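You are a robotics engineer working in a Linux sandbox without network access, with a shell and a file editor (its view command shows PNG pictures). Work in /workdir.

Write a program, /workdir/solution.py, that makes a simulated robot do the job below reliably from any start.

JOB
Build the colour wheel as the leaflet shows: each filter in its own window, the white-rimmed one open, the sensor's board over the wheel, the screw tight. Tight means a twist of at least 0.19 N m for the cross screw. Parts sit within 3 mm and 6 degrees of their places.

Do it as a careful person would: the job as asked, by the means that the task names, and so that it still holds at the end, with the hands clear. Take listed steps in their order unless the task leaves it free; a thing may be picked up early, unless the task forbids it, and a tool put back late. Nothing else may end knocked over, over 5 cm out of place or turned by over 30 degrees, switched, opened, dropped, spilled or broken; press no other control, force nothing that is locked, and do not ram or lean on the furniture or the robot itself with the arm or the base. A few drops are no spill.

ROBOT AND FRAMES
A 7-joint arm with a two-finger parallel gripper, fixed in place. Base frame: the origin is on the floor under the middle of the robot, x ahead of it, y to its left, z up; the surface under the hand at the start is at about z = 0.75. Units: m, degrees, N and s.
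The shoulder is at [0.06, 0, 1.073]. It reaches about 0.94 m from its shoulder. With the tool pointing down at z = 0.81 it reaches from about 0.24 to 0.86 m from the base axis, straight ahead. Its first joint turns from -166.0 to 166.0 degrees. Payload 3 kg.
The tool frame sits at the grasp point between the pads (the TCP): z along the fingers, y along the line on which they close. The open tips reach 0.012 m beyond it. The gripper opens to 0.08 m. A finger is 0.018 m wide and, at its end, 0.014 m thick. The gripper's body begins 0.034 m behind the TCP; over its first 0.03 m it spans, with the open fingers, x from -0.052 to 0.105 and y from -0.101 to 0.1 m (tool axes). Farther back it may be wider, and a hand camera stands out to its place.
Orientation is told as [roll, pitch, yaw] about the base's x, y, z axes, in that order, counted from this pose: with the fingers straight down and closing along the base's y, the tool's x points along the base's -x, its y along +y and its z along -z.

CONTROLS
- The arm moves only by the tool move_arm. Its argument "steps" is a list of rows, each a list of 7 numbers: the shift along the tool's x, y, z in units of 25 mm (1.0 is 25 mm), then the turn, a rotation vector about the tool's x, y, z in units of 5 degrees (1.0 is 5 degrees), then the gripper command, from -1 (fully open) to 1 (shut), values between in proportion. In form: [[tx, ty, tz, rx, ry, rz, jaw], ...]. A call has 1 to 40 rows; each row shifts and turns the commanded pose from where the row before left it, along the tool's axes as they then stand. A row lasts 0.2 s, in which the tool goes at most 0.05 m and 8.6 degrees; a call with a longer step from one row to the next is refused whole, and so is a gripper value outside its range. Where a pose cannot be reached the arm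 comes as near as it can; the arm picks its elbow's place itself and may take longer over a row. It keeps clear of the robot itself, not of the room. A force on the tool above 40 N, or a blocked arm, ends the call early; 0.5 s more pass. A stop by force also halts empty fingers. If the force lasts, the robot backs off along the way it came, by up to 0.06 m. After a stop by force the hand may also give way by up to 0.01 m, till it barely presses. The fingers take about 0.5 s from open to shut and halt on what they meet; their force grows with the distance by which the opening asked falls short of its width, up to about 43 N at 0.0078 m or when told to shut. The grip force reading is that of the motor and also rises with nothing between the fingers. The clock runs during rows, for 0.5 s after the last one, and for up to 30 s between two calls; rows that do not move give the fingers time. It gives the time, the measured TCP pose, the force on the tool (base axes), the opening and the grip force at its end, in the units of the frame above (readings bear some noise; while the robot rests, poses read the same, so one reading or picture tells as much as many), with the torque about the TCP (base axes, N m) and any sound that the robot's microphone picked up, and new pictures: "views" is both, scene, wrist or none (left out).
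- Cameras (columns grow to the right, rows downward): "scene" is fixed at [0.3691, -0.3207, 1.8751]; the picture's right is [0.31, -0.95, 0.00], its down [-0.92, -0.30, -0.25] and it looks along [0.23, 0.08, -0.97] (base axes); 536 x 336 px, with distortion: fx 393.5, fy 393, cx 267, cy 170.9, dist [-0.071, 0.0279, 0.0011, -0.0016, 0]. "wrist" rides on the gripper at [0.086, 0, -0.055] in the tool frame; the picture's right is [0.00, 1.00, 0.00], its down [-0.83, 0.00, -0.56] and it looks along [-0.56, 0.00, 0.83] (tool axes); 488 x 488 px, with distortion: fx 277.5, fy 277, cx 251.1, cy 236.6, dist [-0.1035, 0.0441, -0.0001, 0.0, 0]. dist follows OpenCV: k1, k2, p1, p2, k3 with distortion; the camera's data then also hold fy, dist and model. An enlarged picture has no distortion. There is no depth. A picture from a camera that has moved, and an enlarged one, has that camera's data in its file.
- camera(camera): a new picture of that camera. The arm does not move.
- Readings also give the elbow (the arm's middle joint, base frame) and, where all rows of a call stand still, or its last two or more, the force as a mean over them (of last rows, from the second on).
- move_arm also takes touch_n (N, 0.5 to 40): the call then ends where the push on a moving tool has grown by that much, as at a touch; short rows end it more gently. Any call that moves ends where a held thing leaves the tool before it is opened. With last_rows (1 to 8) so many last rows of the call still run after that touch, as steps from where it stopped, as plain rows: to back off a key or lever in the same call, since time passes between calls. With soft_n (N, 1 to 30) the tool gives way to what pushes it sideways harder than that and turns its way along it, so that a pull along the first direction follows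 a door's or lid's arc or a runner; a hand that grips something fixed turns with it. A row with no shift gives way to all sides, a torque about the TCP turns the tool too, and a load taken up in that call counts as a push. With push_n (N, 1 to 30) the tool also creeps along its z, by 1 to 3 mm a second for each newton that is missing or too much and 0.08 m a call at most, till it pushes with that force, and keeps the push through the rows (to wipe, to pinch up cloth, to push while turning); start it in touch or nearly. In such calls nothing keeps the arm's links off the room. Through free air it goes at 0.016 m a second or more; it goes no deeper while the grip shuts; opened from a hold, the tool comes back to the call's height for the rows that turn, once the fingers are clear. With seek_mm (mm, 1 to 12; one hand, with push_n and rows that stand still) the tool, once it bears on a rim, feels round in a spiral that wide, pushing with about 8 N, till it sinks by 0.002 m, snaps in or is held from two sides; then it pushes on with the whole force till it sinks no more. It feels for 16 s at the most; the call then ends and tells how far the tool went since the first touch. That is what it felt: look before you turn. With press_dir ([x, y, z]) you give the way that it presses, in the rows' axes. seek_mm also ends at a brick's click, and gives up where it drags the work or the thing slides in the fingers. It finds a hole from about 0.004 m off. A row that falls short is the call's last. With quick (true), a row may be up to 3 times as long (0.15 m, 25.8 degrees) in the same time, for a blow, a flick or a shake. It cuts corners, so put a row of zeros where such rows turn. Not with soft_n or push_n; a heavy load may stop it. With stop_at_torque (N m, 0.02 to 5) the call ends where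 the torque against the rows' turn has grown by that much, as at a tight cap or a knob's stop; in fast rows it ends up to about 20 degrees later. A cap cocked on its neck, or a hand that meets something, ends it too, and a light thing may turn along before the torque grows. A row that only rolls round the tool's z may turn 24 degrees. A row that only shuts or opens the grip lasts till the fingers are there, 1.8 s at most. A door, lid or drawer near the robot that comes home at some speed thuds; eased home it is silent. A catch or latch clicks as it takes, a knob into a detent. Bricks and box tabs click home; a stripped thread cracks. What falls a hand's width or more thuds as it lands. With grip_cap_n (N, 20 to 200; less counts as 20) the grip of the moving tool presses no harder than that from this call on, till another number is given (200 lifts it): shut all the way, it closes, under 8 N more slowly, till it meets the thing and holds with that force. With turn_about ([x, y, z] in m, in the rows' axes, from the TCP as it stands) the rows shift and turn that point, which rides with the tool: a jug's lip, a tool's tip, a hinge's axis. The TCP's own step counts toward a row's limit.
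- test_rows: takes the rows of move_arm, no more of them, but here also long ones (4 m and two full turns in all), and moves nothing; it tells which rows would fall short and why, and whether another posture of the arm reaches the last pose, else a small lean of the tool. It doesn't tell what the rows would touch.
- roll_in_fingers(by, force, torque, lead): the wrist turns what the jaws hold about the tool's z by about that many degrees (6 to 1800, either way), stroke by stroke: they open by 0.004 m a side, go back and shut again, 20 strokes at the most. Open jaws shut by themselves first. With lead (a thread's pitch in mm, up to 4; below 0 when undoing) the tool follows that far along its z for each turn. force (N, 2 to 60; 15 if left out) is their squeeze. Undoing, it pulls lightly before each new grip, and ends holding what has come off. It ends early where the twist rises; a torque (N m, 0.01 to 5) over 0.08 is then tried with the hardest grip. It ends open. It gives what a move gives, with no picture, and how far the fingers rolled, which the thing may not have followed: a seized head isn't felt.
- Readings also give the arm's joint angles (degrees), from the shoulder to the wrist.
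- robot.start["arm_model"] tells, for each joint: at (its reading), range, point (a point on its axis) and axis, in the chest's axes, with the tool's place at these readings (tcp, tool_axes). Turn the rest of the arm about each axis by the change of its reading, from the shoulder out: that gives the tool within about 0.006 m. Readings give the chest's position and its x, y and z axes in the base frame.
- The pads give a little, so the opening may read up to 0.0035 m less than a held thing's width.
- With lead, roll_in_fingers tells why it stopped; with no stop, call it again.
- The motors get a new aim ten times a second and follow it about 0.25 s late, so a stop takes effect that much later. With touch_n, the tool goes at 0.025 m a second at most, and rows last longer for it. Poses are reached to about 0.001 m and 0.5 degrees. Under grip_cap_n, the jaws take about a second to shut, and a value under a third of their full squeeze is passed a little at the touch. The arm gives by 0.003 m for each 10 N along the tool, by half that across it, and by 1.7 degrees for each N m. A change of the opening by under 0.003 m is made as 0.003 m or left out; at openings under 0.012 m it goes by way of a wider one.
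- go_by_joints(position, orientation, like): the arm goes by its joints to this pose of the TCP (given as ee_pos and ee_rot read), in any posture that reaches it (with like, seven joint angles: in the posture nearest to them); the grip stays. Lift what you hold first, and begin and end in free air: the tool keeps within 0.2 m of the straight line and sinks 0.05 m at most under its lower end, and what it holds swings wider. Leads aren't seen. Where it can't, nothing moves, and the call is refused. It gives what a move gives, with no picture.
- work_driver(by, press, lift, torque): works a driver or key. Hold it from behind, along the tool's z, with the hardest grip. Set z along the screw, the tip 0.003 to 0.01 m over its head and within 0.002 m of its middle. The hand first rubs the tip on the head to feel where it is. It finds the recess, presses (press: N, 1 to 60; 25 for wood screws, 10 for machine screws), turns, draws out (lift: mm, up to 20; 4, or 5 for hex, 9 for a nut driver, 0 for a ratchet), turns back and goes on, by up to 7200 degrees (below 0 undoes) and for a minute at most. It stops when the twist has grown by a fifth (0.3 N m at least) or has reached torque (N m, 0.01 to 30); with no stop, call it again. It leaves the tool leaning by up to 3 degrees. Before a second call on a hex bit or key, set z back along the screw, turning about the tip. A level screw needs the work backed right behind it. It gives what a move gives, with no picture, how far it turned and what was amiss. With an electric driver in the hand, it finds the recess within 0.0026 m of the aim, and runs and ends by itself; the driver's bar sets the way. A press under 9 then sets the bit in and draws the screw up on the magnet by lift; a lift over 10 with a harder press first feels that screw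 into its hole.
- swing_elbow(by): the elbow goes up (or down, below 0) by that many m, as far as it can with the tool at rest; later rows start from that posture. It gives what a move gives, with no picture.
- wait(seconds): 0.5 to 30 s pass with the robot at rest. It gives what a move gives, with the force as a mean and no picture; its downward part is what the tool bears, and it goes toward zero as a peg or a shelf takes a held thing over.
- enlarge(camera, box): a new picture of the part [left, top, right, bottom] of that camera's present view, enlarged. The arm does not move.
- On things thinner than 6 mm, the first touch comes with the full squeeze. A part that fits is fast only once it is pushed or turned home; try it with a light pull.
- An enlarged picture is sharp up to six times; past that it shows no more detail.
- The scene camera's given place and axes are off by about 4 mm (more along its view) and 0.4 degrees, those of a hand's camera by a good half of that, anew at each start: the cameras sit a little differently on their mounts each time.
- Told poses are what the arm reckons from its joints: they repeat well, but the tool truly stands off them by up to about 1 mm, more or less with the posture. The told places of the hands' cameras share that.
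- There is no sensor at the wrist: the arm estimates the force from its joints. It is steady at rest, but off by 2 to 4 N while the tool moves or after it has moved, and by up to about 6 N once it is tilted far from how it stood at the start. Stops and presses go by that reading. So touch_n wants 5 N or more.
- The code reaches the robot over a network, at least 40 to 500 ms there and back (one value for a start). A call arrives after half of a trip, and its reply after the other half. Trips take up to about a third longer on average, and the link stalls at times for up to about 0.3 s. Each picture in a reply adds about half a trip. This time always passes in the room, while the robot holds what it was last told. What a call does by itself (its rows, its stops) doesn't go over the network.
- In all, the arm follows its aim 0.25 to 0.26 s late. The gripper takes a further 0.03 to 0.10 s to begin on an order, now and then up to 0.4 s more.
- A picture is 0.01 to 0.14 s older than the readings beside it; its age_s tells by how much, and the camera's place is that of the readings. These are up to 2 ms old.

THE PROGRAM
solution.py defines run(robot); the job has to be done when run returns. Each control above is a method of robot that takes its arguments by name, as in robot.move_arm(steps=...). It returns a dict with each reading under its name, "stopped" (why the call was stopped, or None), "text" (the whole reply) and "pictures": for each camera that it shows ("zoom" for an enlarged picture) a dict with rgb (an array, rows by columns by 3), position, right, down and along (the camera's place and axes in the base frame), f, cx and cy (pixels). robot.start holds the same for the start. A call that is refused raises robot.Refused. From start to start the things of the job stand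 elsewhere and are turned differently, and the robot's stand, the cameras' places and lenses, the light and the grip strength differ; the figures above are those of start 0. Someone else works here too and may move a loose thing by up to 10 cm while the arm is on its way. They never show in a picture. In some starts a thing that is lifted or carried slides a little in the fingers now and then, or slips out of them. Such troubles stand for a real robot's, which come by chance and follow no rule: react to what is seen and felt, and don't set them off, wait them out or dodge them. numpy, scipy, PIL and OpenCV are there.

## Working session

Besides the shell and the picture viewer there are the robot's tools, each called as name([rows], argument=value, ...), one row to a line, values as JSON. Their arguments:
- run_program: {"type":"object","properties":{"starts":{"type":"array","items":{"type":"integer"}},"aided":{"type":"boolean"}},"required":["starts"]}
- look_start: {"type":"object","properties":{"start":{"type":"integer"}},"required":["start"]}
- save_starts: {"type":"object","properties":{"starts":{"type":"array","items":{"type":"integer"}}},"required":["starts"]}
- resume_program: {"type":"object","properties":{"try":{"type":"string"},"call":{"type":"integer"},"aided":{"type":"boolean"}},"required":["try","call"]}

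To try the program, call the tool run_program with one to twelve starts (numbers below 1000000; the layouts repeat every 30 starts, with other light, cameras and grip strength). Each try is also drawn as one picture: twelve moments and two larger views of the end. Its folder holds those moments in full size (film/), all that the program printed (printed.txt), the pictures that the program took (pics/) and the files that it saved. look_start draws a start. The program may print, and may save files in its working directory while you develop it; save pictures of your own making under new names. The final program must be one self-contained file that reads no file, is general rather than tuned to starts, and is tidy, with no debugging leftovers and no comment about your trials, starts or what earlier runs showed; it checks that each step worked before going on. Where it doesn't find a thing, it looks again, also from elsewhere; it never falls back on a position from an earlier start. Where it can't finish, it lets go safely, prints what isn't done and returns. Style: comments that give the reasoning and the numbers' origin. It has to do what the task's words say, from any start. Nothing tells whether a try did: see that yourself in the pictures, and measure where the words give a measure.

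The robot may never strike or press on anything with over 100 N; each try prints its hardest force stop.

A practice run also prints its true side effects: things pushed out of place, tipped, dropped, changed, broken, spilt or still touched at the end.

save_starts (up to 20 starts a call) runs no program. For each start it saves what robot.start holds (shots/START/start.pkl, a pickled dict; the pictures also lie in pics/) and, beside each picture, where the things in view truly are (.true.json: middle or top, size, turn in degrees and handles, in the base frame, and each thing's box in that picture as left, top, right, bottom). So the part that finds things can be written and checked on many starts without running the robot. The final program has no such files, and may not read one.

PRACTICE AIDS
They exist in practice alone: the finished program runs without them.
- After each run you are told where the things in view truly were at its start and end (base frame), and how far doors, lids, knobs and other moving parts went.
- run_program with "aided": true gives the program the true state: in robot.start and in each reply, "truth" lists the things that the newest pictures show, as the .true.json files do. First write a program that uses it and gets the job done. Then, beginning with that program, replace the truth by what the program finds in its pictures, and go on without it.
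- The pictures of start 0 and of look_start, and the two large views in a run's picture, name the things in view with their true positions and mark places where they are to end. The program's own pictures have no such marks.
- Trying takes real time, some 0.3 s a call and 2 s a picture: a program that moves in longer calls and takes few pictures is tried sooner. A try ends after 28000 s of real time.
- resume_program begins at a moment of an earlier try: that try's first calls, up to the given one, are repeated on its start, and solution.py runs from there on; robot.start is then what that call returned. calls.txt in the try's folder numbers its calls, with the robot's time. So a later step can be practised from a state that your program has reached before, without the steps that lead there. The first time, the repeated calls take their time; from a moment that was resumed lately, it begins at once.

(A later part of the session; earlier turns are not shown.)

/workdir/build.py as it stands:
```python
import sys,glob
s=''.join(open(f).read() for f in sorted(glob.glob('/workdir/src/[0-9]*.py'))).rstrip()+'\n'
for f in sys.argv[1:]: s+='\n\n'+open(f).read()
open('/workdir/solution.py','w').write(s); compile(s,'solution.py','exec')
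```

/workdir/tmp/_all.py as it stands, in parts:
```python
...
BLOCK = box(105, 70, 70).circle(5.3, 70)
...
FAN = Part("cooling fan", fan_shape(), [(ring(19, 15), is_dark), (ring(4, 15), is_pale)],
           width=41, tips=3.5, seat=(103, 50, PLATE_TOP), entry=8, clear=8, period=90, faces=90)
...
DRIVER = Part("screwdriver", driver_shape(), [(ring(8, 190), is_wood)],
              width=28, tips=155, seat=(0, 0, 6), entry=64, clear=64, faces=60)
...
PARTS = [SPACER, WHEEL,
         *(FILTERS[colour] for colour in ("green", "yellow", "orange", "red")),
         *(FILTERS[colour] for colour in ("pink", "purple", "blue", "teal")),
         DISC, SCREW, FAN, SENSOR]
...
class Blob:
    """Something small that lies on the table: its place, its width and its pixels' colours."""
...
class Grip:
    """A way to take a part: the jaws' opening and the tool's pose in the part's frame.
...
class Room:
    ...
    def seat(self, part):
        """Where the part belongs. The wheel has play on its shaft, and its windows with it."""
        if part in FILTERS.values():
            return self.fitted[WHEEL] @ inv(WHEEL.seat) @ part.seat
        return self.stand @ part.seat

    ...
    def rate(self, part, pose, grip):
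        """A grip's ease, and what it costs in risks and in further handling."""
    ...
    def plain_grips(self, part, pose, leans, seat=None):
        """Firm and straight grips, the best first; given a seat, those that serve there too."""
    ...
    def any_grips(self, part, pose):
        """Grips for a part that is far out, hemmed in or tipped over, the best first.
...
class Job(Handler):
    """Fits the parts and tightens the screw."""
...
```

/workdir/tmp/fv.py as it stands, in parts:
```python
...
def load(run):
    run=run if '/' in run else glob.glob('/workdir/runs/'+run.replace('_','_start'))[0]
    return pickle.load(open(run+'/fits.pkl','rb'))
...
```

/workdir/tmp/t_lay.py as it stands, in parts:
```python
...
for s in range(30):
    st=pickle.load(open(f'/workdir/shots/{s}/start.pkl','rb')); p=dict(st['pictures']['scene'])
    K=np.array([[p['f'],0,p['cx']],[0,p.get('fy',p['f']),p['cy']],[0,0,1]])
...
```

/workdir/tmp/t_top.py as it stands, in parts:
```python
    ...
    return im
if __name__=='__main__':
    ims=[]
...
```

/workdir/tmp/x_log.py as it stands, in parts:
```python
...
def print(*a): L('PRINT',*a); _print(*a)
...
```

```bash
cd /workdir && cat tmp/dev.py && cat > tmp/t_grip.py <<'EOF'
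from dev import *
import time
LAY=pickle.load(open('lay.pkl','rb'))
class R: pass
_gi=Grip.__init__
def _ginit(s,part,*a,**k): _gi(s,part,*a,**k); s.n=[int(x) for x in a]
Grip.__init__=_ginit
def setup(s):
    r=R(); r.start=pickle.load(open(f'/workdir/shots/{s}/start.pkl','rb')); job=Job(r); job.hand.can_reach=lambda g:True
    stand,fx,T=LAY[s]; room=job.room; room.stand=stand
    room.fixtures={eval(k):q for k,q in fx.items() if q is not None}; room.fixtures[DRIVER.shape]=room.fixtures[BLOCK]@DRIVER.seat
    return job,T
def stage(job,T,part):
    room=job.room; room.fitted={}; i=PARTS.index(part)
    for q in PARTS[:i]: room.fitted[q]=room.seat(q)
    room.blobs=[Blob(T[q.name][:3,3],q.size,np.zeros((1,3)),0) for q in PARTS[i+1:] if q.name in T]
if __name__=='__main__':
  for s in (map(int,sys.argv[1:]) if sys.argv[1:] else range(30)):
    if s==10: continue
    job,T=setup(s); out=[]; room=job.room; tm=[]
    for part in PARTS+[DRIVER]:
        if part is DRIVER:
            stage(job,T,FAN); pose=room.fixtures.pop(DRIVER.shape); gs=room.plain_grips(part,pose,[0])
        else:
            if part.name not in T: continue
            stage(job,T,part); pose=T[part.name]; t=time.process_time()
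            gs=room.plain_grips(part,pose,(0,8,-8,18,-18),room.seat(part)); tm.append(time.process_time()-t)
        if not gs:
            t=time.process_time(); gs=room.any_grips(part,pose)
            out.append('%s r%.0f %s (%.0fs)'%(part.name.split()[0],np.hypot(pose[0,3]-60,pose[1,3]),'NONE' if not gs else '%s e%.1f'%(gs[0].n,room.rate(part,pose,gs[0])[0]),time.process_time()-t))
    print(s,'%.1f'%max(tm),', '.join(out),flush=True)
EOF
python3 build.py && cd tmp && (python3 t_grip.py $(seq 0 2 29) > g0.txt 2>&1 & python3 t_grip.py $(seq 1 2 29) > g1.txt 2>&1; wait; cat g0.txt g1.txt | sort -n)
```

```text
import glob,pickle,json,sys,os
_src=''.join(open(f).read() for f in sorted(glob.glob('/workdir/src/[0-9]*.py')))
open('/workdir/tmp/_all.py','w').write(_src)
exec(compile(_src,'/workdir/tmp/_all.py','exec'))
np.set_printoptions(precision=2,suppress=True,linewidth=170)
def loadpic(f):
    c=json.load(open(f.replace('.png','.json'))); c['rgb']=cv2.imread(f)[:,:,::-1].copy(); return c
def draw(view,items,k=1.0,gam=0.7,crop=None):
    im=(255*(view.rgb[:,:,::-1]/255.)**gam).astype(np.uint8)
    im=cv2.resize(im,None,fx=k,fy=k,interpolation=cv2.INTER_CUBIC if k>1 else cv2.INTER_AREA)
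    for i,(sh,pose) in enumerate(items):
        for u in view.outline(sh,pose)[1]:
            u=(u+.5)*k-.5
            cv2.circle(im,(int(u[0]*16),int(u[1]*16)),10,[(0,0,255),(255,0,255),(0,255,255)][i%3],-1,cv2.LINE_AA,4)
    return im
def sheet(ims,n,out='/workdir/tmp/a.png'):
    h=max(i.shape[0] for i in ims); w=max(i.shape[1] for i in ims)
    ims=[cv2.copyMakeBorder(i,0,h-i.shape[0],0,w-i.shape[1],cv2.BORDER_CONSTANT) for i in ims]
    while len(ims)%n: ims.append(ims[0]*0)
    cv2.imwrite(out,np.vstack([np.hstack(ims[i:i+n]) for i in range(0,len(ims),n)]))
def shapefit(make,par,groups,poses,slack,reaches=(1,.7,.5,.3,.2,.2,.2),fixed=(),psig=1.0):
    """groups: list of view lists, each with own pose. Fit dims jointly."""
    keys=[k for k in par if k not in fixed]; poses=[p.copy() for p in poses]; p0=[p.copy() for p in poses]
    for mm in reaches:
        sh=make(**par); alts=[]
        for k in keys:
            for e in (1e-4,-1e-4):
                s2=make(**{**par,k:par[k]+e})
                if len(s2.edges(np.array([100,0,100.]))[0])==len(sh.edges(np.array([100,0,100.]))[0]): break
            alts.append((s2,e))
        J=[];G=[];W=[];S=[]
        for gi,vs in enumerate(groups):
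            for v in vs:
                pose=poses[gi]; eye=carry(inv(pose),v.eye); P,T=sh.edges(eye)
                keep=~sh.hides(P,eye)&v.shows(carry(pose,P))
                u=v.project(carry(pose,P)); al=v.project(carry(pose,P+.05*T))-u
                keep&=np.linalg.norm(al,axis=1)>0.0125*v.scale(pose[:3,3])
                if keep.sum()<5: continue
                u=u[keep]; al=unit(al[keep]); n=np.c_[-al[:,1],al[:,0]]
                span=max(2,mm*v.scale(pose[:3,3])); g,w=find_edges(v,u,n,span)
                j=np.zeros((len(u),len(keys)+6*len(groups)))
                for i,(s2,e) in enumerate(alts):
                    P2=s2.edges(eye)[0]
                    if len(P2)==len(P): j[:,i]=((v.project(carry(pose,P2[keep]))-u)*n).sum(1)/e
                for i in range(6): j[:,len(keys)+6*gi+i]=((v.project(carry(pose@nudge(np.eye(6)[i]*1e-3),P[keep]))-u)*n).sum(1)/1e-3
                J.append(j);G.append(g);W.append(w);S.append(np.full(len(g),span))
        J,G,W,S=map(np.concatenate,(J,G,W,S)); x=np.zeros(J.shape[1])
        pr=np.r_[np.full(len(keys),psig),np.tile(slack,len(groups))]**-2.
        cur=np.r_[np.zeros(len(keys)),np.concatenate([as_six(inv(a)@b) for a,b in zip(p0,poses)])]
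        for _ in range(4):
            w=W/(1+((G-J@x)/(.3*S))**2)/(.25*S)**2
            H=J.T@(J*w[:,None])+np.diag(pr); x=np.linalg.solve(H,J.T@(w*G)-pr*cur)
        for i,k in enumerate(keys): par[k]+=x[i]
        for gi in range(len(groups)): poses[gi]=poses[gi]@nudge(x[len(keys)+6*gi:][:6])
    r=G-J@x; print('rms',np.sqrt(np.average(r**2,weights=W)).round(2),'share',np.mean((W>.3)&(abs(r)<1)).round(2),' '.join(f'{k}={par[k]:.2f}' for k in par))
    return par,poses
0 1.6 home r759 [90, 0, 0, 0, 0, 0] e13.3 (7s), screwdriver r927 [240, 56, 4, 0, 0, 0] e12.3 (3s)
1 1.5 screwdriver r804 [300, 8, 0, 0, 0, 0] e14.4 (3s)
2 1.5 
3 1.6 shaft r769 [105, -4, -6, 2, 0, 0] e8.6 (7s), retaining r862 [335, -26, 6, 0, 0, 1] e3.0 (10s), home r854 [0, -42, 0, 0, 0, 0] e11.8 (7s)
4 1.7 
5 1.6 red r866 NONE (5s), blue r861 [5, -26, 0, 0, 0, 0] e10.6 (8s)
6 1.7 screwdriver r860 [300, 28, 0, 0, 0, 0] e15.0 (3s)
7 1.3 screwdriver r857 [300, 26, 0, 0, 0, 0] e14.9 (3s)
8 1.3 screwdriver r874 [240, 24, 0, 0, 0, 0] e13.0 (3s)
9 1.7 home r889 [90, 36, 6, 10, 0, 0] e11.4 (5s), screwdriver r816 [120, 10, 0, 0, 0, 0] e14.9 (2s)
11 1.2 home r801 [270, 4, 0, 0, 0, 0] e12.4 (5s)
12 1.5 cooling r887 [5, -50, -10, 2, 0, 0] e8.6 (3s), home r555 [270, -8, 0, 0, 0, 0] e12.8 (7s), screwdriver r817 [240, 10, 0, 0, 0, 0] e14.8 (3s)
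13 1.1 screwdriver r898 [60, 38, 0, 0, 0, 0] e14.2 (2s)
14 1.0 screwdriver r895 [300, 44, 0, 0, 0, 0] e14.7 (2s)
15 1.3 
16 0.9 screwdriver r828 [240, 10, 0, 0, 0, 0] e13.4 (2s)
17 1.1 screwdriver r830 [300, 16, 0, 0, 0, 0] e14.9 (2s)
18 1.1 
19 1.4 screwdriver r805 [120, 6, 0, 0, 0, 0] e14.8 (3s)
20 1.4 screwdriver r875 [240, 28, 0, 0, 0, 0] e14.2 (2s)
21 1.0 cooling r861 [270, 24, 2, 0, 0, 1] e11.9 (3s), screwdriver r910 [60, 44, 0, 0, 0, 0] e13.9 (2s)
22 1.2 purple r878 [175, -30, -4, 0, 0, 0] e7.1 (5s), screwdriver r916 [240, 48, 0, 0, 0, 0] e14.0 (2s)
23 0.8 
24 1.0 screwdriver r878 [240, 26, 0, 0, 0, 0] e13.2 (2s)
25 0.8 screwdriver r851 [240, 18, 0, 0, 0, 0] e13.9 (2s)
26 1.3 yellow r855 [95, 24, 0, 0, 0, 1] e12.4 (4s), cross r889 [310, -48, 0, 0, 0, 0] e9.4 (2s), screwdriver r924 [55, 60, 2, 0, 0, 0] e14.2 (2s)
27 0.8 screwdriver r824 [300, 14, 0, 0, 0, 0] e14.9 (2s)
28 0.8 home r732 [90, 0, 0, 0, 0, 0] e12.3 (5s), screwdriver r852 [240, 18, 0, 0, 0, 0] e14.0 (2s)
29 0.8 teal r704 [150, -4, 0, 2, 0, 1] e12.4 (5s)
```

```bash
cd /workdir && python3 build.py tmp/x_log.py
```

```text
(no output)
```

run_program(starts=[3,9,12,26,29,7])

```text
start 3: the program ran to its end; ended at 751 s after 384 calls; force stops 0; side effects: none; picture: runs/027_start3/film.png
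truly, at the start (base frame, m): shaft spacer middle [0.781, 0.267, 0.756], turned -105.0 degrees; wheel disc middle [0.545, 0.506, 0.757], turned 72.0 degrees; red filter middle [0.496, 0.241, 0.758], turned -89.0 degrees; orange filter middle [0.479, 0.086, 0.758], turned -148.0 degrees; yellow filter middle [0.605, 0.018, 0.758], turned 90.0 degrees; green filter middle [0.815, 0.164, 0.758], turned -171.0 degrees; teal filter middle [0.668, 0.077, 0.758], turned -67.0 degrees; blue filter middle [0.683, -0.1, 0.758], turned -115.0 degrees; purple filter middle [0.53, 0.009, 0.758], turned 105.0 degrees; pink filter middle [0.609, 0.09, 0.758], turned 8.0 degrees; retaining disc middle [0.831, 0.385, 0.756], turned -129.0 degrees; home sensor middle [0.762, 0.486, 0.764], turned 165.0 degrees; cooling fan middle [0.497, 0.688, 0.757], turned 138.0 degrees; cross screw middle [0.681, -0.026, 0.759], turned 143.0 degrees; cross screwdriver middle [0.792, -0.078, 0.851], turned -91.0 degrees; tool block middle [0.792, -0.08, 0.785], turned -91.0 degrees
truly, at the end (base frame, m): wheel disc middle [0.675, 0.3, 0.814], turned -94.0 degrees; red filter middle [0.634, 0.27, 0.813], turned -21.0 degrees; orange filter middle [0.663, 0.251, 0.813], turned -61.0 degrees; yellow filter middle [0.697, 0.255, 0.813], turned -133.0 degrees; green filter middle [0.721, 0.28, 0.813], turned -115.0 degrees; teal filter middle [0.722, 0.314, 0.813], turned 169.0 degrees; blue filter middle [0.702, 0.341, 0.813], turned -149.0 degrees; purple filter middle [0.669, 0.35, 0.813], turned 112.0 degrees; pink filter middle [0.639, 0.335, 0.813], turned 45.0 degrees; retaining disc middle [0.675, 0.3, 0.827], turned 173.0 degrees; home sensor middle [0.762, 0.486, 0.764], turned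 165.0 degrees; cooling fan middle [0.497, 0.688, 0.757], turned 138.0 degrees; cross screw middle [0.675, 0.3, 0.83], turned -6.0 degrees; screw holder middle [0.745, 0.09, 0.758], turned -90.0 degrees; leaflet middle [1.008, 0.368, 0.883], turned -92.0 degrees; cross screwdriver middle [0.792, -0.078, 0.851], turned -91.0 degrees
retaining disc: it is no longer where it was
retaining disc: the hand did not get where it was to go
CRASH  else [])); return r
  File "solution.py", line 1599, in inspect
    raise Trouble("it is not on its seat")
<run_path>.Trouble: it is not on its seat

start 9: the program ran to its end; ended at 897 s after 443 calls; force stops 0; side effects: cw tools pz is still touched; picture: runs/027_start9/film.png
truly, at the start (base frame, m): shaft spacer middle [0.612, 0.54, 0.756], turned -83.0 degrees; wheel disc middle [0.203, 0.581, 0.757], turned 48.0 degrees; red filter middle [0.415, 0.313, 0.758], turned 169.0 degrees; orange filter middle [0.557, 0.296, 0.758], turned 111.0 degrees; yellow filter middle [0.669, 0.11, 0.758], turned 146.0 degrees; green filter middle [0.343, 0.464, 0.758], turned -112.0 degrees; teal filter middle [0.393, 0.209, 0.758], turned 95.0 degrees; blue filter middle [0.712, 0.201, 0.758], turned 144.0 degrees; purple filter middle [0.634, 0.264, 0.758], turned 120.0 degrees; pink filter middle [0.387, 0.364, 0.758], turned -153.0 degrees; retaining disc middle [0.376, 0.692, 0.756], turned -11.0 degrees; home sensor middle [0.411, 0.817, 0.764], turned -7.0 degrees; cooling fan middle [0.246, 0.708, 0.757], turned 122.0 degrees; cross screw middle [0.582, 0.245, 0.759], turned -178.0 degrees
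truly, at the end (base frame, m): wheel disc middle [0.478, 0.477, 0.814], turned -45.0 degrees; red filter middle [0.474, 0.427, 0.813], turned -76.0 degrees; orange filter middle [0.506, 0.437, 0.813], turned -122.0 degrees; teal filter middle [0.498, 0.522, 0.813], turned 10.0 degrees; blue filter middle [0.464, 0.525, 0.813], turned 129.0 degrees; purple filter middle [0.437, 0.505, 0.813], turned 84.0 degrees; pink filter middle [0.428, 0.472, 0.813], turned -127.0 degrees; retaining disc middle [0.477, 0.477, 0.827], turned 27.0 degrees; home sensor middle [0.411, 0.817, 0.764], turned -7.0 degrees; cooling fan middle [0.246, 0.708, 0.757], turned 122.0 degrees; cross screwdriver middle [0.68, 0.384, 0.864], turned -88.0 degrees; screw holder middle [0.676, 0.378, 0.758], turned -45.0 degrees; tool block middle [0.797, 0.355, 0.785], turned -54.0 degrees; leaflet middle [0.699, 0.761, 0.883], turned -43.0 degrees; blue tote middle [1.043, 0.407, 0.8], turned -48.0 degrees
shaft spacer: the hand cannot get at it
CRASH n stow_driver
    raise Trouble(f"the screwdriver does not go into the {name}")
<run_path>.Trouble: the screwdriver does not go into the screw holder

start 12: the program ran to its end; ended at 698 s after 373 calls; force stops 0; side effects: cw tools pz is still touched; picture: runs/027_start12/film.png
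truly, at the start (base frame, m): shaft spacer middle [0.7, 0.074, 0.756], turned 85.0 degrees; wheel disc middle [0.48, 0.075, 0.757], turned 47.0 degrees; red filter middle [0.447, -0.237, 0.758], turned -170.0 degrees; orange filter middle [0.759, -0.361, 0.758], turned -2.0 degrees; yellow filter middle [0.576, -0.355, 0.758], turned -159.0 degrees; green filter middle [0.774, -0.15, 0.758], turned -12.0 degrees; teal filter middle [0.545, -0.503, 0.758], turned -102.0 degrees; blue filter middle [0.789, -0.214, 0.758], turned 104.0 degrees; purple filter middle [0.761, -0.309, 0.758], turned -133.0 degrees; pink filter middle [0.681, 0.018, 0.758], turned -136.0 degrees; retaining disc middle [0.709, 0.215, 0.756], turned 136.0 degrees; home sensor middle [0.615, 0.008, 0.764], turned -169.0 degrees; cooling fan middle [0.944, 0.075, 0.757], turned 144.0 degrees
truly, at the end (base frame, m): wheel disc middle [0.625, -0.15, 0.814], turned -105.0 degrees; red filter middle [0.58, -0.171, 0.813], turned -82.0 degrees; orange filter middle [0.604, -0.196, 0.813], turned 53.0 degrees; yellow filter middle [0.638, -0.198, 0.813], turned 168.0 degrees; green filter middle [0.665, -0.178, 0.813], turned -129.0 degrees; teal filter middle [0.675, -0.145, 0.813], turned -26.0 degrees; blue filter middle [0.659, -0.114, 0.813], turned 51.0 degrees; purple filter middle [0.628, -0.1, 0.813], turned -126.0 degrees; pink filter middle [0.596, -0.11, 0.813], turned -159.0 degrees; retaining disc middle [0.625, -0.15, 0.827], turned 84.0 degrees; home sensor middle [0.615, 0.008, 0.764], turned -169.0 degrees; cooling fan middle [0.944, 0.075, 0.757], turned 144.0 degrees; cross screw middle [0.625, -0.15, 0.83], turned 140.0 degrees; cross screwdriver middle [0.628, -0.148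, 0.949], turned -90.0 degrees; screw holder middle [0.694, -0.358, 0.758], turned -90.0 degrees; leaflet middle [0.944, -0.216, 0.883], turned -86.0 degrees
CRASH asure_held
    raise Trouble("it does not sit in the fingers as it was gripped")
<run_path>.Trouble: it does not sit in the fingers as it was gripped

start 26: the program ran to its end; ended at 743 s after 428 calls; force stops 0; side effects: cw tools pz is still touched; picture: runs/027_start26/film.png
truly, at the start (base frame, m): shaft spacer middle [0.454, 0.491, 0.756], turned -103.0 degrees; wheel disc middle [0.328, 0.57, 0.757], turned 66.0 degrees; red filter middle [0.641, 0.46, 0.758], turned 76.0 degrees; orange filter middle [0.772, -0.08, 0.758], turned -36.0 degrees; yellow filter middle [0.906, 0.125, 0.758], turned -75.0 degrees; green filter middle [0.54, 0.225, 0.758], turned 85.0 degrees; teal filter middle [0.476, 0.171, 0.758], turned -76.0 degrees; blue filter middle [0.649, 0.071, 0.758], turned 92.0 degrees; purple filter middle [0.825, 0.075, 0.758], turned -45.0 degrees; pink filter middle [0.731, 0.444, 0.758], turned -4.0 degrees; retaining disc middle [0.623, 0.568, 0.756], turned -123.0 degrees; home sensor middle [0.425, 0.195, 0.764], turned 81.0 degrees; cooling fan middle [0.365, 0.731, 0.757], turned 9.0 degrees; cross screw middle [0.948, 0.043, 0.759], turned -138.0 degrees
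truly, at the end (base frame, m): wheel disc middle [0.583, 0.371, 0.814], turned -43.0 degrees; teal filter middle [0.603, 0.417, 0.813], turned -40.0 degrees; blue filter middle [0.569, 0.418, 0.813], turned -141.0 degrees; purple filter middle [0.542, 0.398, 0.813], turned -9.0 degrees; pink filter middle [0.534, 0.365, 0.813], turned 22.0 degrees; retaining disc middle [0.583, 0.371, 0.827], turned -24.0 degrees; cooling fan middle [0.365, 0.731, 0.757], turned 9.0 degrees; cross screwdriver middle [0.791, 0.272, 0.866], turned -39.0 degrees; tool block middle [0.945, 0.234, 0.785], turned -21.0 degrees; leaflet middle [0.819, 0.61, 0.883], turned -47.0 degrees; blue tote middle [1.149, 0.301, 0.8], turned -48.0 degrees
CRASH n stow_driver
    raise Trouble(f"the screwdriver does not go into the {name}")
<run_path>.Trouble: the screwdriver does not go into the screw holder

start 29: the program ran to its end; ended at 1554 s after 689 calls; force stops 0; side effects: none; picture: runs/027_start29/film.png
truly, at the start (base frame, m): shaft spacer middle [0.444, 0.308, 0.756], turned -42.0 degrees; wheel disc middle [0.325, 0.418, 0.757], turned -86.0 degrees; red filter middle [0.573, 0.56, 0.758], turned -7.0 degrees; orange filter middle [0.511, 0.156, 0.758], turned 54.0 degrees; yellow filter middle [0.728, 0.408, 0.758], turned 76.0 degrees; green filter middle [0.786, 0.13, 0.758], turned 84.0 degrees; teal filter middle [0.711, 0.267, 0.758], turned -151.0 degrees; blue filter middle [0.748, 0.17, 0.758], turned 175.0 degrees; purple filter middle [0.62, -0.032, 0.758], turned 156.0 degrees; pink filter middle [0.651, 0.554, 0.758], turned -5.0 degrees; retaining disc middle [0.361, 0.682, 0.756], turned -167.0 degrees; home sensor middle [0.47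, 0.559, 0.764], turned 117.0 degrees; cooling fan middle [0.519, 0.61, 0.757], turned -108.0 degrees; cross screw middle [0.553, 0.098, 0.759], turned 119.0 degrees
truly, at the end (base frame, m): wheel disc middle [0.548, 0.406, 0.814], turned -44.0 degrees; red filter middle [0.544, 0.356, 0.813], turned -124.0 degrees; orange filter middle [0.577, 0.365, 0.813], turned 31.0 degrees; yellow filter middle [0.596, 0.393, 0.813], turned 112.0 degrees; green filter middle [0.593, 0.428, 0.813], turned 70.0 degrees; teal filter middle [0.569, 0.451, 0.813], turned -125.0 degrees; blue filter middle [0.534, 0.454, 0.813], turned -8.0 degrees; pink filter middle [0.498, 0.401, 0.813], turned -140.0 degrees; retaining disc middle [0.548, 0.406, 0.827], turned -111.0 degrees; home sensor middle [0.599, 0.344, 0.809], turned -45.0 degrees; cooling fan middle [0.656, 0.369, 0.803], turned -135.0 degrees; cross screw middle [0.548, 0.407, 0.828], turned -144.0 degrees; screw holder middle [0.746, 0.308, 0.758], turned -45.0 degrees; cross screwdriver middle [0.81, 0.23, 0.851], turned -28.0 degrees; tool block middle [0.811, 0.228, 0.785], turned -40.0 degrees; leaflet middle [0.844, 0.6, 0.883], turned -40.0 degrees
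retaining disc: the hand cannot get at it
retaining disc: the hand cannot get at it
retaining disc: the hand cannot get at it
retaining disc: the hand cannot get at it

start 7: the program ran to its end; ended at 931 s after 473 calls; force stops 0; side effects: none; picture: runs/027_start7/film.png
truly, at the start (base frame, m): shaft spacer middle [0.723, 0.15, 0.756], turned -54.0 degrees; wheel disc middle [0.61, 0.059, 0.757], turned 93.0 degrees; red filter middle [0.737, -0.199, 0.758], turned 78.0 degrees; orange filter middle [0.45, -0.271, 0.758], turned -153.0 degrees; yellow filter middle [0.379, -0.289, 0.758], turned -26.0 degrees; green filter middle [0.564, -0.338, 0.758], turned 171.0 degrees; teal filter middle [0.399, -0.355, 0.758], turned -33.0 degrees; blue filter middle [0.522, -0.527, 0.758], turned -17.0 degrees; purple filter middle [0.455, -0.501, 0.758], turned -59.0 degrees; pink filter middle [0.641, -0.418, 0.758], turned 67.0 degrees; retaining disc middle [0.432, 0.139, 0.756], turned 91.0 degrees; home sensor middle [0.631, 0.248, 0.764], turned -130.0 degrees; cooling fan middle [0.692, 0.279, 0.757], turned 61.0 degrees
truly, at the end (base frame, m): wheel disc middle [0.625, -0.15, 0.814], turned -102.0 degrees; red filter middle [0.581, -0.174, 0.813], turned 65.0 degrees; orange filter middle [0.606, -0.197, 0.813], turned -141.0 degrees; purple filter middle [0.626, -0.1, 0.813], turned 110.0 degrees; pink filter middle [0.594, -0.111, 0.813], turned 86.0 degrees; retaining disc middle [0.625, -0.15, 0.827], turned 116.0 degrees; home sensor middle [0.631, 0.248, 0.764], turned -130.0 degrees; cooling fan middle [0.692, 0.279, 0.757], turned 61.0 degrees; cross screwdriver middle [0.742, -0.387, 0.825], turned 110.0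 degrees; tool block middle [0.79, -0.438, 0.785], turned -109.0 degrees; screw holder middle [0.693, -0.361, 0.758], turned -89.0 degrees; leaflet middle [0.973, -0.132, 0.883], turned -92.0 degrees; blue tote middle [0.975, -0.6, 0.8], turned -93.0 degrees
retaining disc: the hand cannot get at it
CRASH lution.py", line 1441, in go
    raise Trouble("the hand did not get where it was to go")
<run_path>.Trouble: the hand did not get where it was to go
```

```bash
cd /workdir; grep -n "PRINT\|Traceback" runs/027_start3/log.txt; awk '/>>> install retaining/{p=1} p' runs/027_start3/log.txt | sed -E 's/ +/ /g' | cut -c1-230 | grep -v "test " | head -90
```

```text
413: 496.4 c289 PRINT retaining disc: it is no longer where it was
457: 552.3 c319 PRINT retaining disc: the hand did not get where it was to go
549: 750.5 c384 Traceback (most recent call last):
 438.7 c264 >>> install retaining disc
 443.4 c265 move 16 (698.6 319.5 1074.2) (-0.1 14.8 26.7) F (-0.4 0.0 -0.9) gap 37.6 J 21 54 16 35 -12 108 3
 443.4 c267 fit#69 recognise DISC.shape 0.85 [832.52 388.33 745.86 0.00 0.00 -0.00]
 443.4 c267 recognise retaining disc blob(826 385 d72) -> [832.52 388.33 745.86 0.00 0.00 -0.00]
 443.4 c267 find retaining disc None -> [832.52 388.33 745.86 0.00 0.00 -0.00]
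 443.4 c267 choose_grip [832.52 388.33 745.86 0.00 0.00 -0.00] -> None
 443.4 c268 choose_grip [832.52 388.33 745.86 0.00 0.00 -0.00] ,,, -> GRIP [195, -26, 0, 2, 0, 0] twist 123.29 spare 6.12 clear 2.25
 458.9 c269 move 38 (830.8 386.8 779.9) (0.0 26.1 -164.9) F (-1.0 -1.6 0.6) gap 33.6 J 14 81 29 43 -48 38 -149
 458.9 c270 fit#70 confirm DISC.shape 0.94 [830.09 386.41 749.58 0.00 0.00 -0.00]
 460.9 c271 move 3 {'touch_n': 12} (828.3 384.9 783.5) (0.0 26.1 -164.9) F (-2.4 0.3 -0.5) gap 33.6 J 13 79 29 46 -48 37 -148
 460.9 c271 steer [828.80 386.06 783.63 -170.71 -22.47 -39.41] 2.00 -> None miss [-0.46 0.41 -0.47 0.04 0.10 -0.09]
 462.6 c272 move 5 {'touch_n': 12} (829.2 386.0 768.5) (0.0 26.1 -164.9) F (-0.1 -1.9 0.5) gap 33.6 J 14 82 29 43 -48 37 -149
 463.9 c273 move 3 {'touch_n': 12} (829.2 386.0 768.5) (0.0 26.1 -164.9) F (-0.1 -1.9 0.4) gap 33.6 J 14 82 29 43 -48 37 -149
 465.1 c274 move 3 {'touch_n': 12} (828.0 385.7 768.6) (0.0 26.1 -164.9) F (0.2 1.0 0.3) gap 33.6 J 14 81 28 44 -48 37 -148
 466.4 c275 move 3 {'touch_n': 12} (829.0 385.3 768.5) (0.0 26.1 -164.9) F (-0.5 2.1 -0.1) gap 33.6 J 14 82 29 43 -48 37 -149
 466.4 c275 steer [828.80 386.06 768.76 -170.71 -22.47 -39.41] 0.60 -> None miss [0.18 0.21 -0.02 0.04 0.10 -0.09]
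 467.7 c276 move 2 (829.0 385.4 768.6) (0.1 25.6 -164.9) F (-1.5 0.8 -1.4) gap 23.0 J 14 82 29 42 -48 38 -149
 469.2 c277 move 4 (829.2 385.2 780.3) (0.1 25.6 -164.9) F (-0.5 0.8 -0.4) gap 23.0 J 14 80 29 45 -48 38 -149
 469.2 c278 fit#71 measure_held DISC.shape 0.98 [829.70 386.37 761.52 -0.09 -0.21 -0.01]
 469.2 c278 measure_held retaining disc -> None [7.26 -0.06 -17.55 -36.43 -4.96 161.19] gap 23.00
 475.5 c280 move 21 (577.6 500.4 781.0) (0.0 25.3 -161.1) F (0.6 0.3 0.4) gap 23.0 J 24 51 21 95 -68 25 -104
 478.2 c281 move 10 {'touch_n': 8} (578.1 500.6 768.8) (0.0 25.5 -161.2) F (2.4 1.4 1.5) gap 23.0 J 25 53 20 94 -69 24 -103
 478.2 c281 lower [577.92 500.05 767.03 -169.26 -28.32 -38.28] -> 2.12
 480.0 c282 move 2 (578.0 500.7 768.8) (0.0 25.4 -161.2) F (-0.1 1.7 -1.4) gap 33.8 J 25 53 20 94 -69 24 -103
 481.4 c283 move 4 (577.6 499.8 788.4) (0.0 25.4 -161.2) F (0.6 -0.1 -0.2) gap 33.8 J 24 50 21 95 -67 25 -105
 481.4 c283 park retaining disc -> [578.85 500.44 750.07 -0.09 -0.03 3.94]
 489.0 c284 move 34 (573.8 495.0 1073.6) (-0.1 15.1 43.9) F (-1.1 -0.3 -1.2) gap 33.8 J 38 55 16 33 -13 109 3
 489.0 c286 fit#72 recognise DISC.shape 0.89 [579.44 502.77 747.05 0.00 0.00 -0.00]
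 489.0 c286 recognise retaining disc blob(577 500 d75) -> [579.44 502.77 747.05 0.00 0.00 -0.00]
 489.0 c286 find retaining disc (578.8 500.4 750.1) -> [579.44 502.77 747.05 0.00 0.00 -0.00]
 489.0 c287 choose_grip [579.44 502.77 747.05 0.00 0.00 -0.00] ,,, -> GRIP [90, 0] twist 0.93 spare 75.94 clear 13.86
 496.4 c288 move 19 (579.5 502.7 778.1) (0.1 -0.3 90.1) F (-1.7 -0.2 0.5) gap 33.8 J 28 56 21 80 -23 48 -34
 496.4 c289 fit#73 confirm DISC.shape 0.03 [581.22 502.57 747.09 0.00 0.00 -0.00]
 496.4 c289 PRINT retaining disc: it is no longer where it was
 499.0 c290 move 6 (579.4 503.3 802.7) (0.1 -0.3 90.1) F (0.0 0.7 -0.6) gap 33.8 J 26 54 23 81 -24 50 -34
 503.9 c291 move 21 (443.1 602.8 1074.3) (0.1 15.1 57.6) F (-1.1 0.7 -1.2) gap 33.8 J 52 57 20 29 -16 111 4
 503.9 c293 fit#74 recognise DISC.shape 0.86 [547.28 566.87 746.36 0.00 0.00 -0.00]
 503.9 c293 recognise retaining disc blob(543 565 d73) -> [547.28 566.87 746.36 0.00 0.00 -0.00]
 503.9 c293 find retaining disc None -> [547.28 566.87 746.36 0.00 0.00 -0.00]
 503.9 c293 choose_grip [547.28 566.87 746.36 0.00 0.00 -0.00] -> None
 503.9 c294 choose_grip [547.28 566.87 746.36 0.00 0.00 -0.00] ,,, -> GRIP [95, 0, 0, 2, 0, 0] twist 0.68 spare 51.84 clear 26.00
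 514.2 c295 move 20 (547.5 566.4 777.8) (-0.1 0.3 95.0) F (-1.9 -0.6 1.2) gap 33.8 J 33 62 24 71 -26 53 -34
 514.2 c296 fit#75 confirm DISC.shape 0.77 [546.14 566.21 750.25 0.00 0.00 -0.00]
 516.0 c297 move 3 {'touch_n': 12} (546.4 566.0 781.0) (-0.1 0.3 95.0) F (-1.4 0.3 -1.2) gap 33.8 J 33 61 24 71 -26 53 -34
 516.0 c297 steer [546.14 566.21 781.55 132.71 -121.61 0.00] 2.00 -> None miss [-0.37 -0.30 0.20 0.10 0.30 -0.00]
 517.7 c298 move 5 {'touch_n': 12} (546.2 565.3 767.1) (0.1 -0.2 95.0) F (-2.0 0.9 -1.1) gap 33.8 J 33 62 23 71 -26 52 -34
 517.7 c298 steer [546.14 566.21 767.55 132.71 -121.61 0.00] 0.60 -> None miss [0.31 -0.04 0.10 -0.10 -0.20 -0.00]
 519.0 c299 move 2 (546.3 565.2 767.3) (0.1 -0.2 95.0) F (-1.2 0.5 -0.1) gap 22.4 J 33 62 23 71 -26 52 -34
 520.5 c300 move 4 (545.7 565.2 779.2) (0.1 -0.2 95.0) F (-0.8 1.6 -1.0) gap 22.4 J 33 61 24 72 -26 52 -34
 520.5 c301 fit#76 measure_held DISC.shape 0.79 [545.92 566.40 761.80 0.15 0.14 -0.01]
 520.5 c301 measure_held retaining disc -> None [0.31 -0.06 -17.54 -0.01 0.15 -95.00] gap 22.40
 523.8 c303 move 8 (542.2 534.3 779.4) (-0.1 -0.1 71.2) F (-1.7 0.7 -1.4) gap 22.4 J 33 55 20 82 -22 47 -12
 526.5 c304 move 10 {'touch_n': 8} (542.2 534.5 767.5) (-0.1 -0.1 71.2) F (-2.4 -2.5 3.4) gap 22.4 J 33 56 19 81 -22 46 -12
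 526.5 c304 lower [541.77 534.96 765.60 -104.48 146.48 0.09] -> 2.25
 528.4 c305 move 2 (542.1 534.5 767.5) (-0.1 -0.1 71.2) F (-1.2 -0.4 -0.5) gap 33.4 J 33 56 19 81 -22 46 -12
 529.9 c306 move 4 (542.0 534.2 785.1) (-0.1 -0.1 71.2) F (0.1 0.4 -1.8) gap 33.4 J 32 54 20 82 -22 48 -12
 529.9 c306 park retaining disc -> [541.94 535.26 750.06 0.01 0.10 -24.00]
 534.4 c307 move 19 (537.8 530.6 1074.2) (-0.2 14.7 47.8) F (-1.2 -0.8 -1.4) gap 33.4 J 42 54 18 35 -13 108 4
 534.4 c309 fit#77 recognise DISC.shape 0.90 [542.36 536.26 747.38 0.00 0.00 0.00]
 534.4 c309 recognise retaining disc blob(540 534 d75) -> [542.36 536.26 747.38 0.00 0.00 0.00]
 534.4 c309 find retaining disc (541.9 535.3 750.1) -> [542.36 536.26 747.38 0.00 0.00 0.00]
 534.4 c310 choose_grip [542.36 536.26 747.38 0.00 0.00 0.00] ,,, -> GRIP [90, 0] twist -3.03 spare 77.60 clear 26.00
 542.2 c311 move 19 (541.4 535.7 778.3) (0.1 0.2 90.0) F (-1.2 0.1 0.7) gap 33.4 J 32 56 21 81 -24 48 -30
 542.2 c312 fit#78 confirm DISC.shape 0.77 [542.47 535.62 750.19 0.00 0.00 0.00]
 544.1 c313 move 3 {'touch_n': 12} (542.4 534.9 781.1) (0.1 0.2 89.9) F (-1.8 0.1 -0.2) gap 33.4 J 32 55 21 81 -24 48 -30
 544.1 c313 steer [542.47 535.62 781.49 127.28 -127.28 0.00] 2.00 -> None miss [0.12 0.07 0.04 -0.10 0.20 0.10]
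 546.0 c314 move 6 {'touch_n': 12} (542.4 534.9 765.5) (0.0 -0.2 90.0) F (-0.6 0.1 -1.5) gap 33.4 J 32 57 21 81 -24 46 -30
 546.0 c314 steer [542.47 535.62 765.49 127.28 -127.28 0.00] 0.60 -> None miss [0.12 0.07 -0.36 0.00 -0.20 0.00]
 547.3 c315 move 2 (542.3 534.8 765.4) (0.0 -0.2 90.0) F (-0.8 0.1 -1.4) gap 23.2 J 32 57 21 81 -24 47 -30
 548.8 c316 move 4 (542.3 535.0 777.0) (0.0 -0.2 90.0) F (-0.3 0.7 -1.6) gap 23.2 J 32 56 21 81 -24 47 -30
 548.8 c317 fit#79 measure_held DISC.shape 0.77 [542.34 535.63 761.63 0.15 0.09 -0.05]
 548.8 c317 measure_held retaining disc -> None [-0.16 0.00 -15.37 0.05 0.18 -90.00] gap 23.20
 552.3 c319 move 20 (595.2 442.1 829.6) (-0.1 -0.4 82.8) F (-0.4 -0.1 -1.6) gap 0.0 stopped in row 8: the held thing left the tool; the commanded pose is now the measured one J 20 46 23 92 -22 47 -31
 552.3 c319 PRINT retaining disc: the hand did not get where it was to go
 554.2 c320 move 6 (594.8 442.2 854.4) (-0.1 -0.4 82.8) F (-0.9 0.8 -0.2) gap 0.0 J 20 43 23 92 -21 49 -32
 558.9 c321 move 20 (443.3 602.8 1074.7) (0.1 15.0 57.6) F (1.1 1.0 -0.6) gap 0.0 J 51 56 21 30 -16 110 4
 563.7 c323 move 18 (644.9 410.4 1073.9) (-0.2 15.0 35.2) F (1.0 0.3 -0.1) gap 0.0 J 30 56 16 30 -12 110 3
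 563.7 c325 fit#80 recognise DISC.shape 0.86 [585.80 457.15 747.03 0.00 0.00 -0.00]
 563.7 c325 recognise retaining disc blob(588 456 d72) -> [585.80 457.15 747.03 0.00 0.00 -0.00]
 563.7 c325 find retaining disc None -> [585.80 457.15 747.03 0.00 0.00 -0.00]
 563.7 c326 choose_grip [585.80 457.15 747.03 0.00 0.00 -0.00] ,,, -> GRIP [90, 0] twist 3.99 spare 101.75 clear 10.23
 570.7 c327 move 20 (585.8 456.7 778.6) (0.1 0.0 90.0) F (-1.2 2.1 -0.5) gap 34.0 J 21 52 24 88 -27 45 -34
 570.7 c328 fit#81 confirm DISC.shape 0.76 [586.49 455.69 750.24 0.00 0.00 -0.00]
 572.7 c329 move 3 {'touch_n': 12} (586.3 455.7 781.1) (0.1 0.0 89.9) F (-0.8 0.9 -0.5) gap 34.0 J 21 52 24 89 -27 45 -34
 572.7 c329 steer [586.49 455.69 781.54 127.28 -127.28 -0.00] 2.00 -> None miss [-0.61 0.19 0.09 -0.10 -0.00 0.10]
 574.6 c330 move 6 {'touch_n': 12} (586.5 455.3 765.1) (0.2 0.1 89.9) F (0.7 -0.8 0.0) gap 34.0 J 21 54 23 88 -27 44 -34
 574.6 c330 steer [586.49 455.69 765.54 127.28 -127.28 -0.00] 0.60 -> None miss [-0.21 -0.01 0.09 -0.20 0.10 0.10]
 575.9 c331 move 2 (586.6 455.3 765.1) (-0.1 -0.1 89.9) F (-1.8 0.4 1.0) gap 22.8 J 21 54 23 88 -27 44 -34
 577.4 c332 move 4 (586.7 455.4 777.6) (-0.1 -0.1 89.9) F (-1.9 1.2 -2.1) gap 22.8 J 21 52 24 89 -27 44 -34
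 577.4 c333 fit#82 measure_held DISC.shape 0.78 [586.64 455.77 762.47 0.22 0.02 0.02]
```

```bash
cd /workdir && awk '/>>> install cross/{p=1} p' runs/027_start3/log.txt | sed -E 's/ +/ /g' | cut -c1-250 | grep -v "test " | tail -n +18 | head -60
```

```text
 619.5 c360 fit#89 measure_held SCREW.shape 0.86 [674.20 302.13 845.42 -0.34 -0.12 70.17]
 619.5 c360 measure_held cross screw -> None [0.44 -1.35 -23.68 -4.96 -0.09 0.30] gap 9.70
 619.5 c362 fit#90 measure_base STAND 0.92 [674.57 300.93 750.46 -0.07 -0.04 -89.86]
 622.9 c363 move 4 {'touch_n': 12} (675.2 300.0 863.6) (4.7 0.3 69.9) F (0.8 0.7 -0.4) gap 9.7 J 5 43 25 91 -17 54 -35
 622.9 c363 steer [675.14 300.46 864.17 101.27 -145.06 -6.12] 2.00 -> None miss [-0.15 -0.03 0.22 0.26 0.12 -0.04]
 624.4 c364 move 4 {'touch_n': 12} (675.1 300.1 858.3) (4.7 0.3 69.9) F (-1.4 0.1 -2.2) gap 9.7 J 5 43 25 91 -17 54 -35
 624.4 c364 steer [675.13 300.46 858.67 101.27 -145.06 -6.12] -> None miss [-0.22 0.11 0.03 0.26 0.12 -0.04]
 626.3 c365 move 7 {'touch_n': 8} (675.6 300.2 849.0) (4.7 0.2 69.9) F (-0.8 1.2 -1.3) gap 9.7 stopped in row 6: the force on the tool changed by as much as was asked; the commanded pose now lies on the row's line, as far along as the tool got J 5 44
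 626.3 c365 lower [675.13 300.44 848.67 101.27 -145.06 -6.12] -> 0.68
 626.3 c365 place cross screw -> None
 627.4 c366 move 2 (675.5 300.2 848.9) (4.7 0.3 69.9) F (-0.1 0.8 -0.9) gap 20.7 J 5 44 24 91 -17 53 -35
 628.9 c367 move 4 (675.3 300.4 869.9) (4.7 0.3 69.9) F (-2.6 -0.4 -0.8) gap 20.7 J 5 42 25 91 -16 55 -35
 628.9 c368 fit#91 inspect SCREW.shape 0.89 [674.80 301.77 825.32 -0.06 0.16 70.18]
 628.9 c368 inspect cross screw [675.16 301.34 825.64 -0.29 -0.07 70.20] -> [674.80 301.77 825.32 -0.06 0.16 70.18] off [-0.74 0.20 -0.14 -0.10 0.07 160.03]
 628.9 c368 >>> run_down
 631.1 c369 move 5 (675.0 301.0 861.7) (0.0 -0.1 71.2) F (-0.9 0.7 -0.4) gap 20.7 J 6 41 23 94 -20 49 -34
 631.1 c370 fit#92 confirm SCREW.shape 0.81 [675.01 301.97 825.48 0.00 0.00 26.15]
 632.9 c371 move 3 {'touch_n': 12} (675.0 301.0 861.7) (0.0 -0.1 71.2) F (-0.8 0.8 -0.3) gap 20.7 J 6 41 23 94 -20 49 -34
 632.9 c371 steer [675.01 301.97 862.08 104.72 -146.40 -0.00] 2.00 -> None miss [0.35 -0.11 0.03 -0.00 -0.10 -0.05]
 634.6 c372 move 5 {'touch_n': 12} (674.7 301.8 850.9) (0.0 -0.1 71.2) F (-0.4 0.8 -1.3) gap 20.7 J 7 42 23 94 -20 48 -33
 634.6 c372 steer [675.01 301.97 851.18 104.72 -146.40 -0.00] 0.60 -> None miss [-0.31 0.43 -0.07 -0.00 -0.10 -0.05]
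 691.8 c373 roll 0 {'by': 900.0, 'lead': 1.0} (674.6 300.3 847.3) (0.1 0.4 70.7) F (-0.7 0.5 -0.7) gap 17.9 fingers rolled: 900.0 | strokes: 7 J 11 41 18 94 -16 47 -35
 693.1 c374 move 2 (674.6 300.3 847.4) (0.1 0.4 70.7) F (-1.0 0.6 -0.8) gap 27.9 J 11 41 18 94 -16 47 -35
 694.6 c375 move 4 (674.3 300.2 868.2) (0.1 0.4 70.7) F (-1.7 -1.1 -0.2) gap 27.9 J 11 39 18 94 -15 49 -36
 694.6 c376 fit#93 inspect SCREW.shape 0.88 [675.01 301.81 823.02 -0.04 -0.01 26.15]
 694.6 c376 inspect cross screw [675.01 301.97 825.48 0.00 0.00 26.15] -> [675.01 301.81 823.02 -0.04 -0.01 26.15] off [-0.78 0.41 -2.44 0.06 -0.01 116.01]
 696.8 c377 move 5 (675.3 301.1 859.7) (-0.3 0.0 71.3) F (0.0 -0.6 -0.7) gap 20.9 J 11 40 18 95 -16 48 -36
 696.8 c378 fit#94 confirm SCREW.shape 0.80 [674.83 302.05 822.74 0.00 0.00 26.15]
 698.6 c379 move 3 {'touch_n': 12} (675.4 301.3 858.7) (0.1 -0.3 71.3) F (-0.3 -1.4 0.7) gap 20.9 J 10 40 18 95 -15 48 -36
 698.6 c379 steer [674.83 302.05 859.34 104.71 -146.41 -0.00] 2.00 -> None miss [-0.04 -0.59 0.29 -0.10 -0.30 -0.15]
 700.3 c380 move 5 {'touch_n': 12} (675.4 301.4 848.2) (0.1 -0.3 71.3) F (-0.4 -1.7 -0.4) gap 20.9 J 11 41 18 95 -16 47 -36
 700.3 c380 steer [674.83 302.05 848.44 104.71 -146.41 -0.00] 0.60 -> None miss [-0.14 -0.56 -0.11 -0.10 -0.30 -0.15]
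 747.7 c381 roll 0 {'by': 777.7395881248034, 'lead': 1.0} (674.3 300.5 846.1) (-0.5 0.1 12.3) F (-1.4 1.4 -0.9) gap 17.9 fingers rolled: 778.0 | strokes: 6 J 21 40 6 95 -6 46 17
 749.0 c382 move 2 (674.3 300.5 846.2) (-0.5 0.1 12.3) F (-1.4 1.3 -0.9) gap 27.7 J 21 40 6 95 -6 46 17
 750.5 c383 move 4 (674.5 300.2 864.7) (-0.5 0.1 12.3) F (0.3 -0.5 -1.4) gap 27.7 J 21 38 6 95 -5 48 17
 750.5 c384 fit#95 inspect SCREW.shape 0.30 [674.11 302.01 822.12 -0.23 2.25 26.15]
 750.5 c384 Traceback (most recent call last):
 File "solution.py", line 1850, in run
 try: _run(_Robot(robot))
 ~~~~^^^^^^^^^^^^^^^
 File "solution.py", line 1749, in run
 job.run_down()
 ~~~~~~~~~~~~^^
 File "solution.py", line 1830, in g
 L('>>>',name,*a); save_state(self); return _f(self,*a,**k)
 ~~^^^^^^^^^^^^^
 File "solution.py", line 1659, in run_down
 room.fitted[SCREW] = self.inspect(SCREW, pose)
 ~~~~~~~~~~~~^^^^^^^^^^^^^
 File "solution.py", line 1773, in g
 r=f(self,*a,**k); L(name,*a,'->',r,*(extra(self,a,r) if extra else [])); return r
 File "solution.py", line 1599, in inspect
 raise Trouble("it is not on its seat")
<run_path>.Trouble: it is not on its seat

 750.5 c384 END cpu 74.51
```

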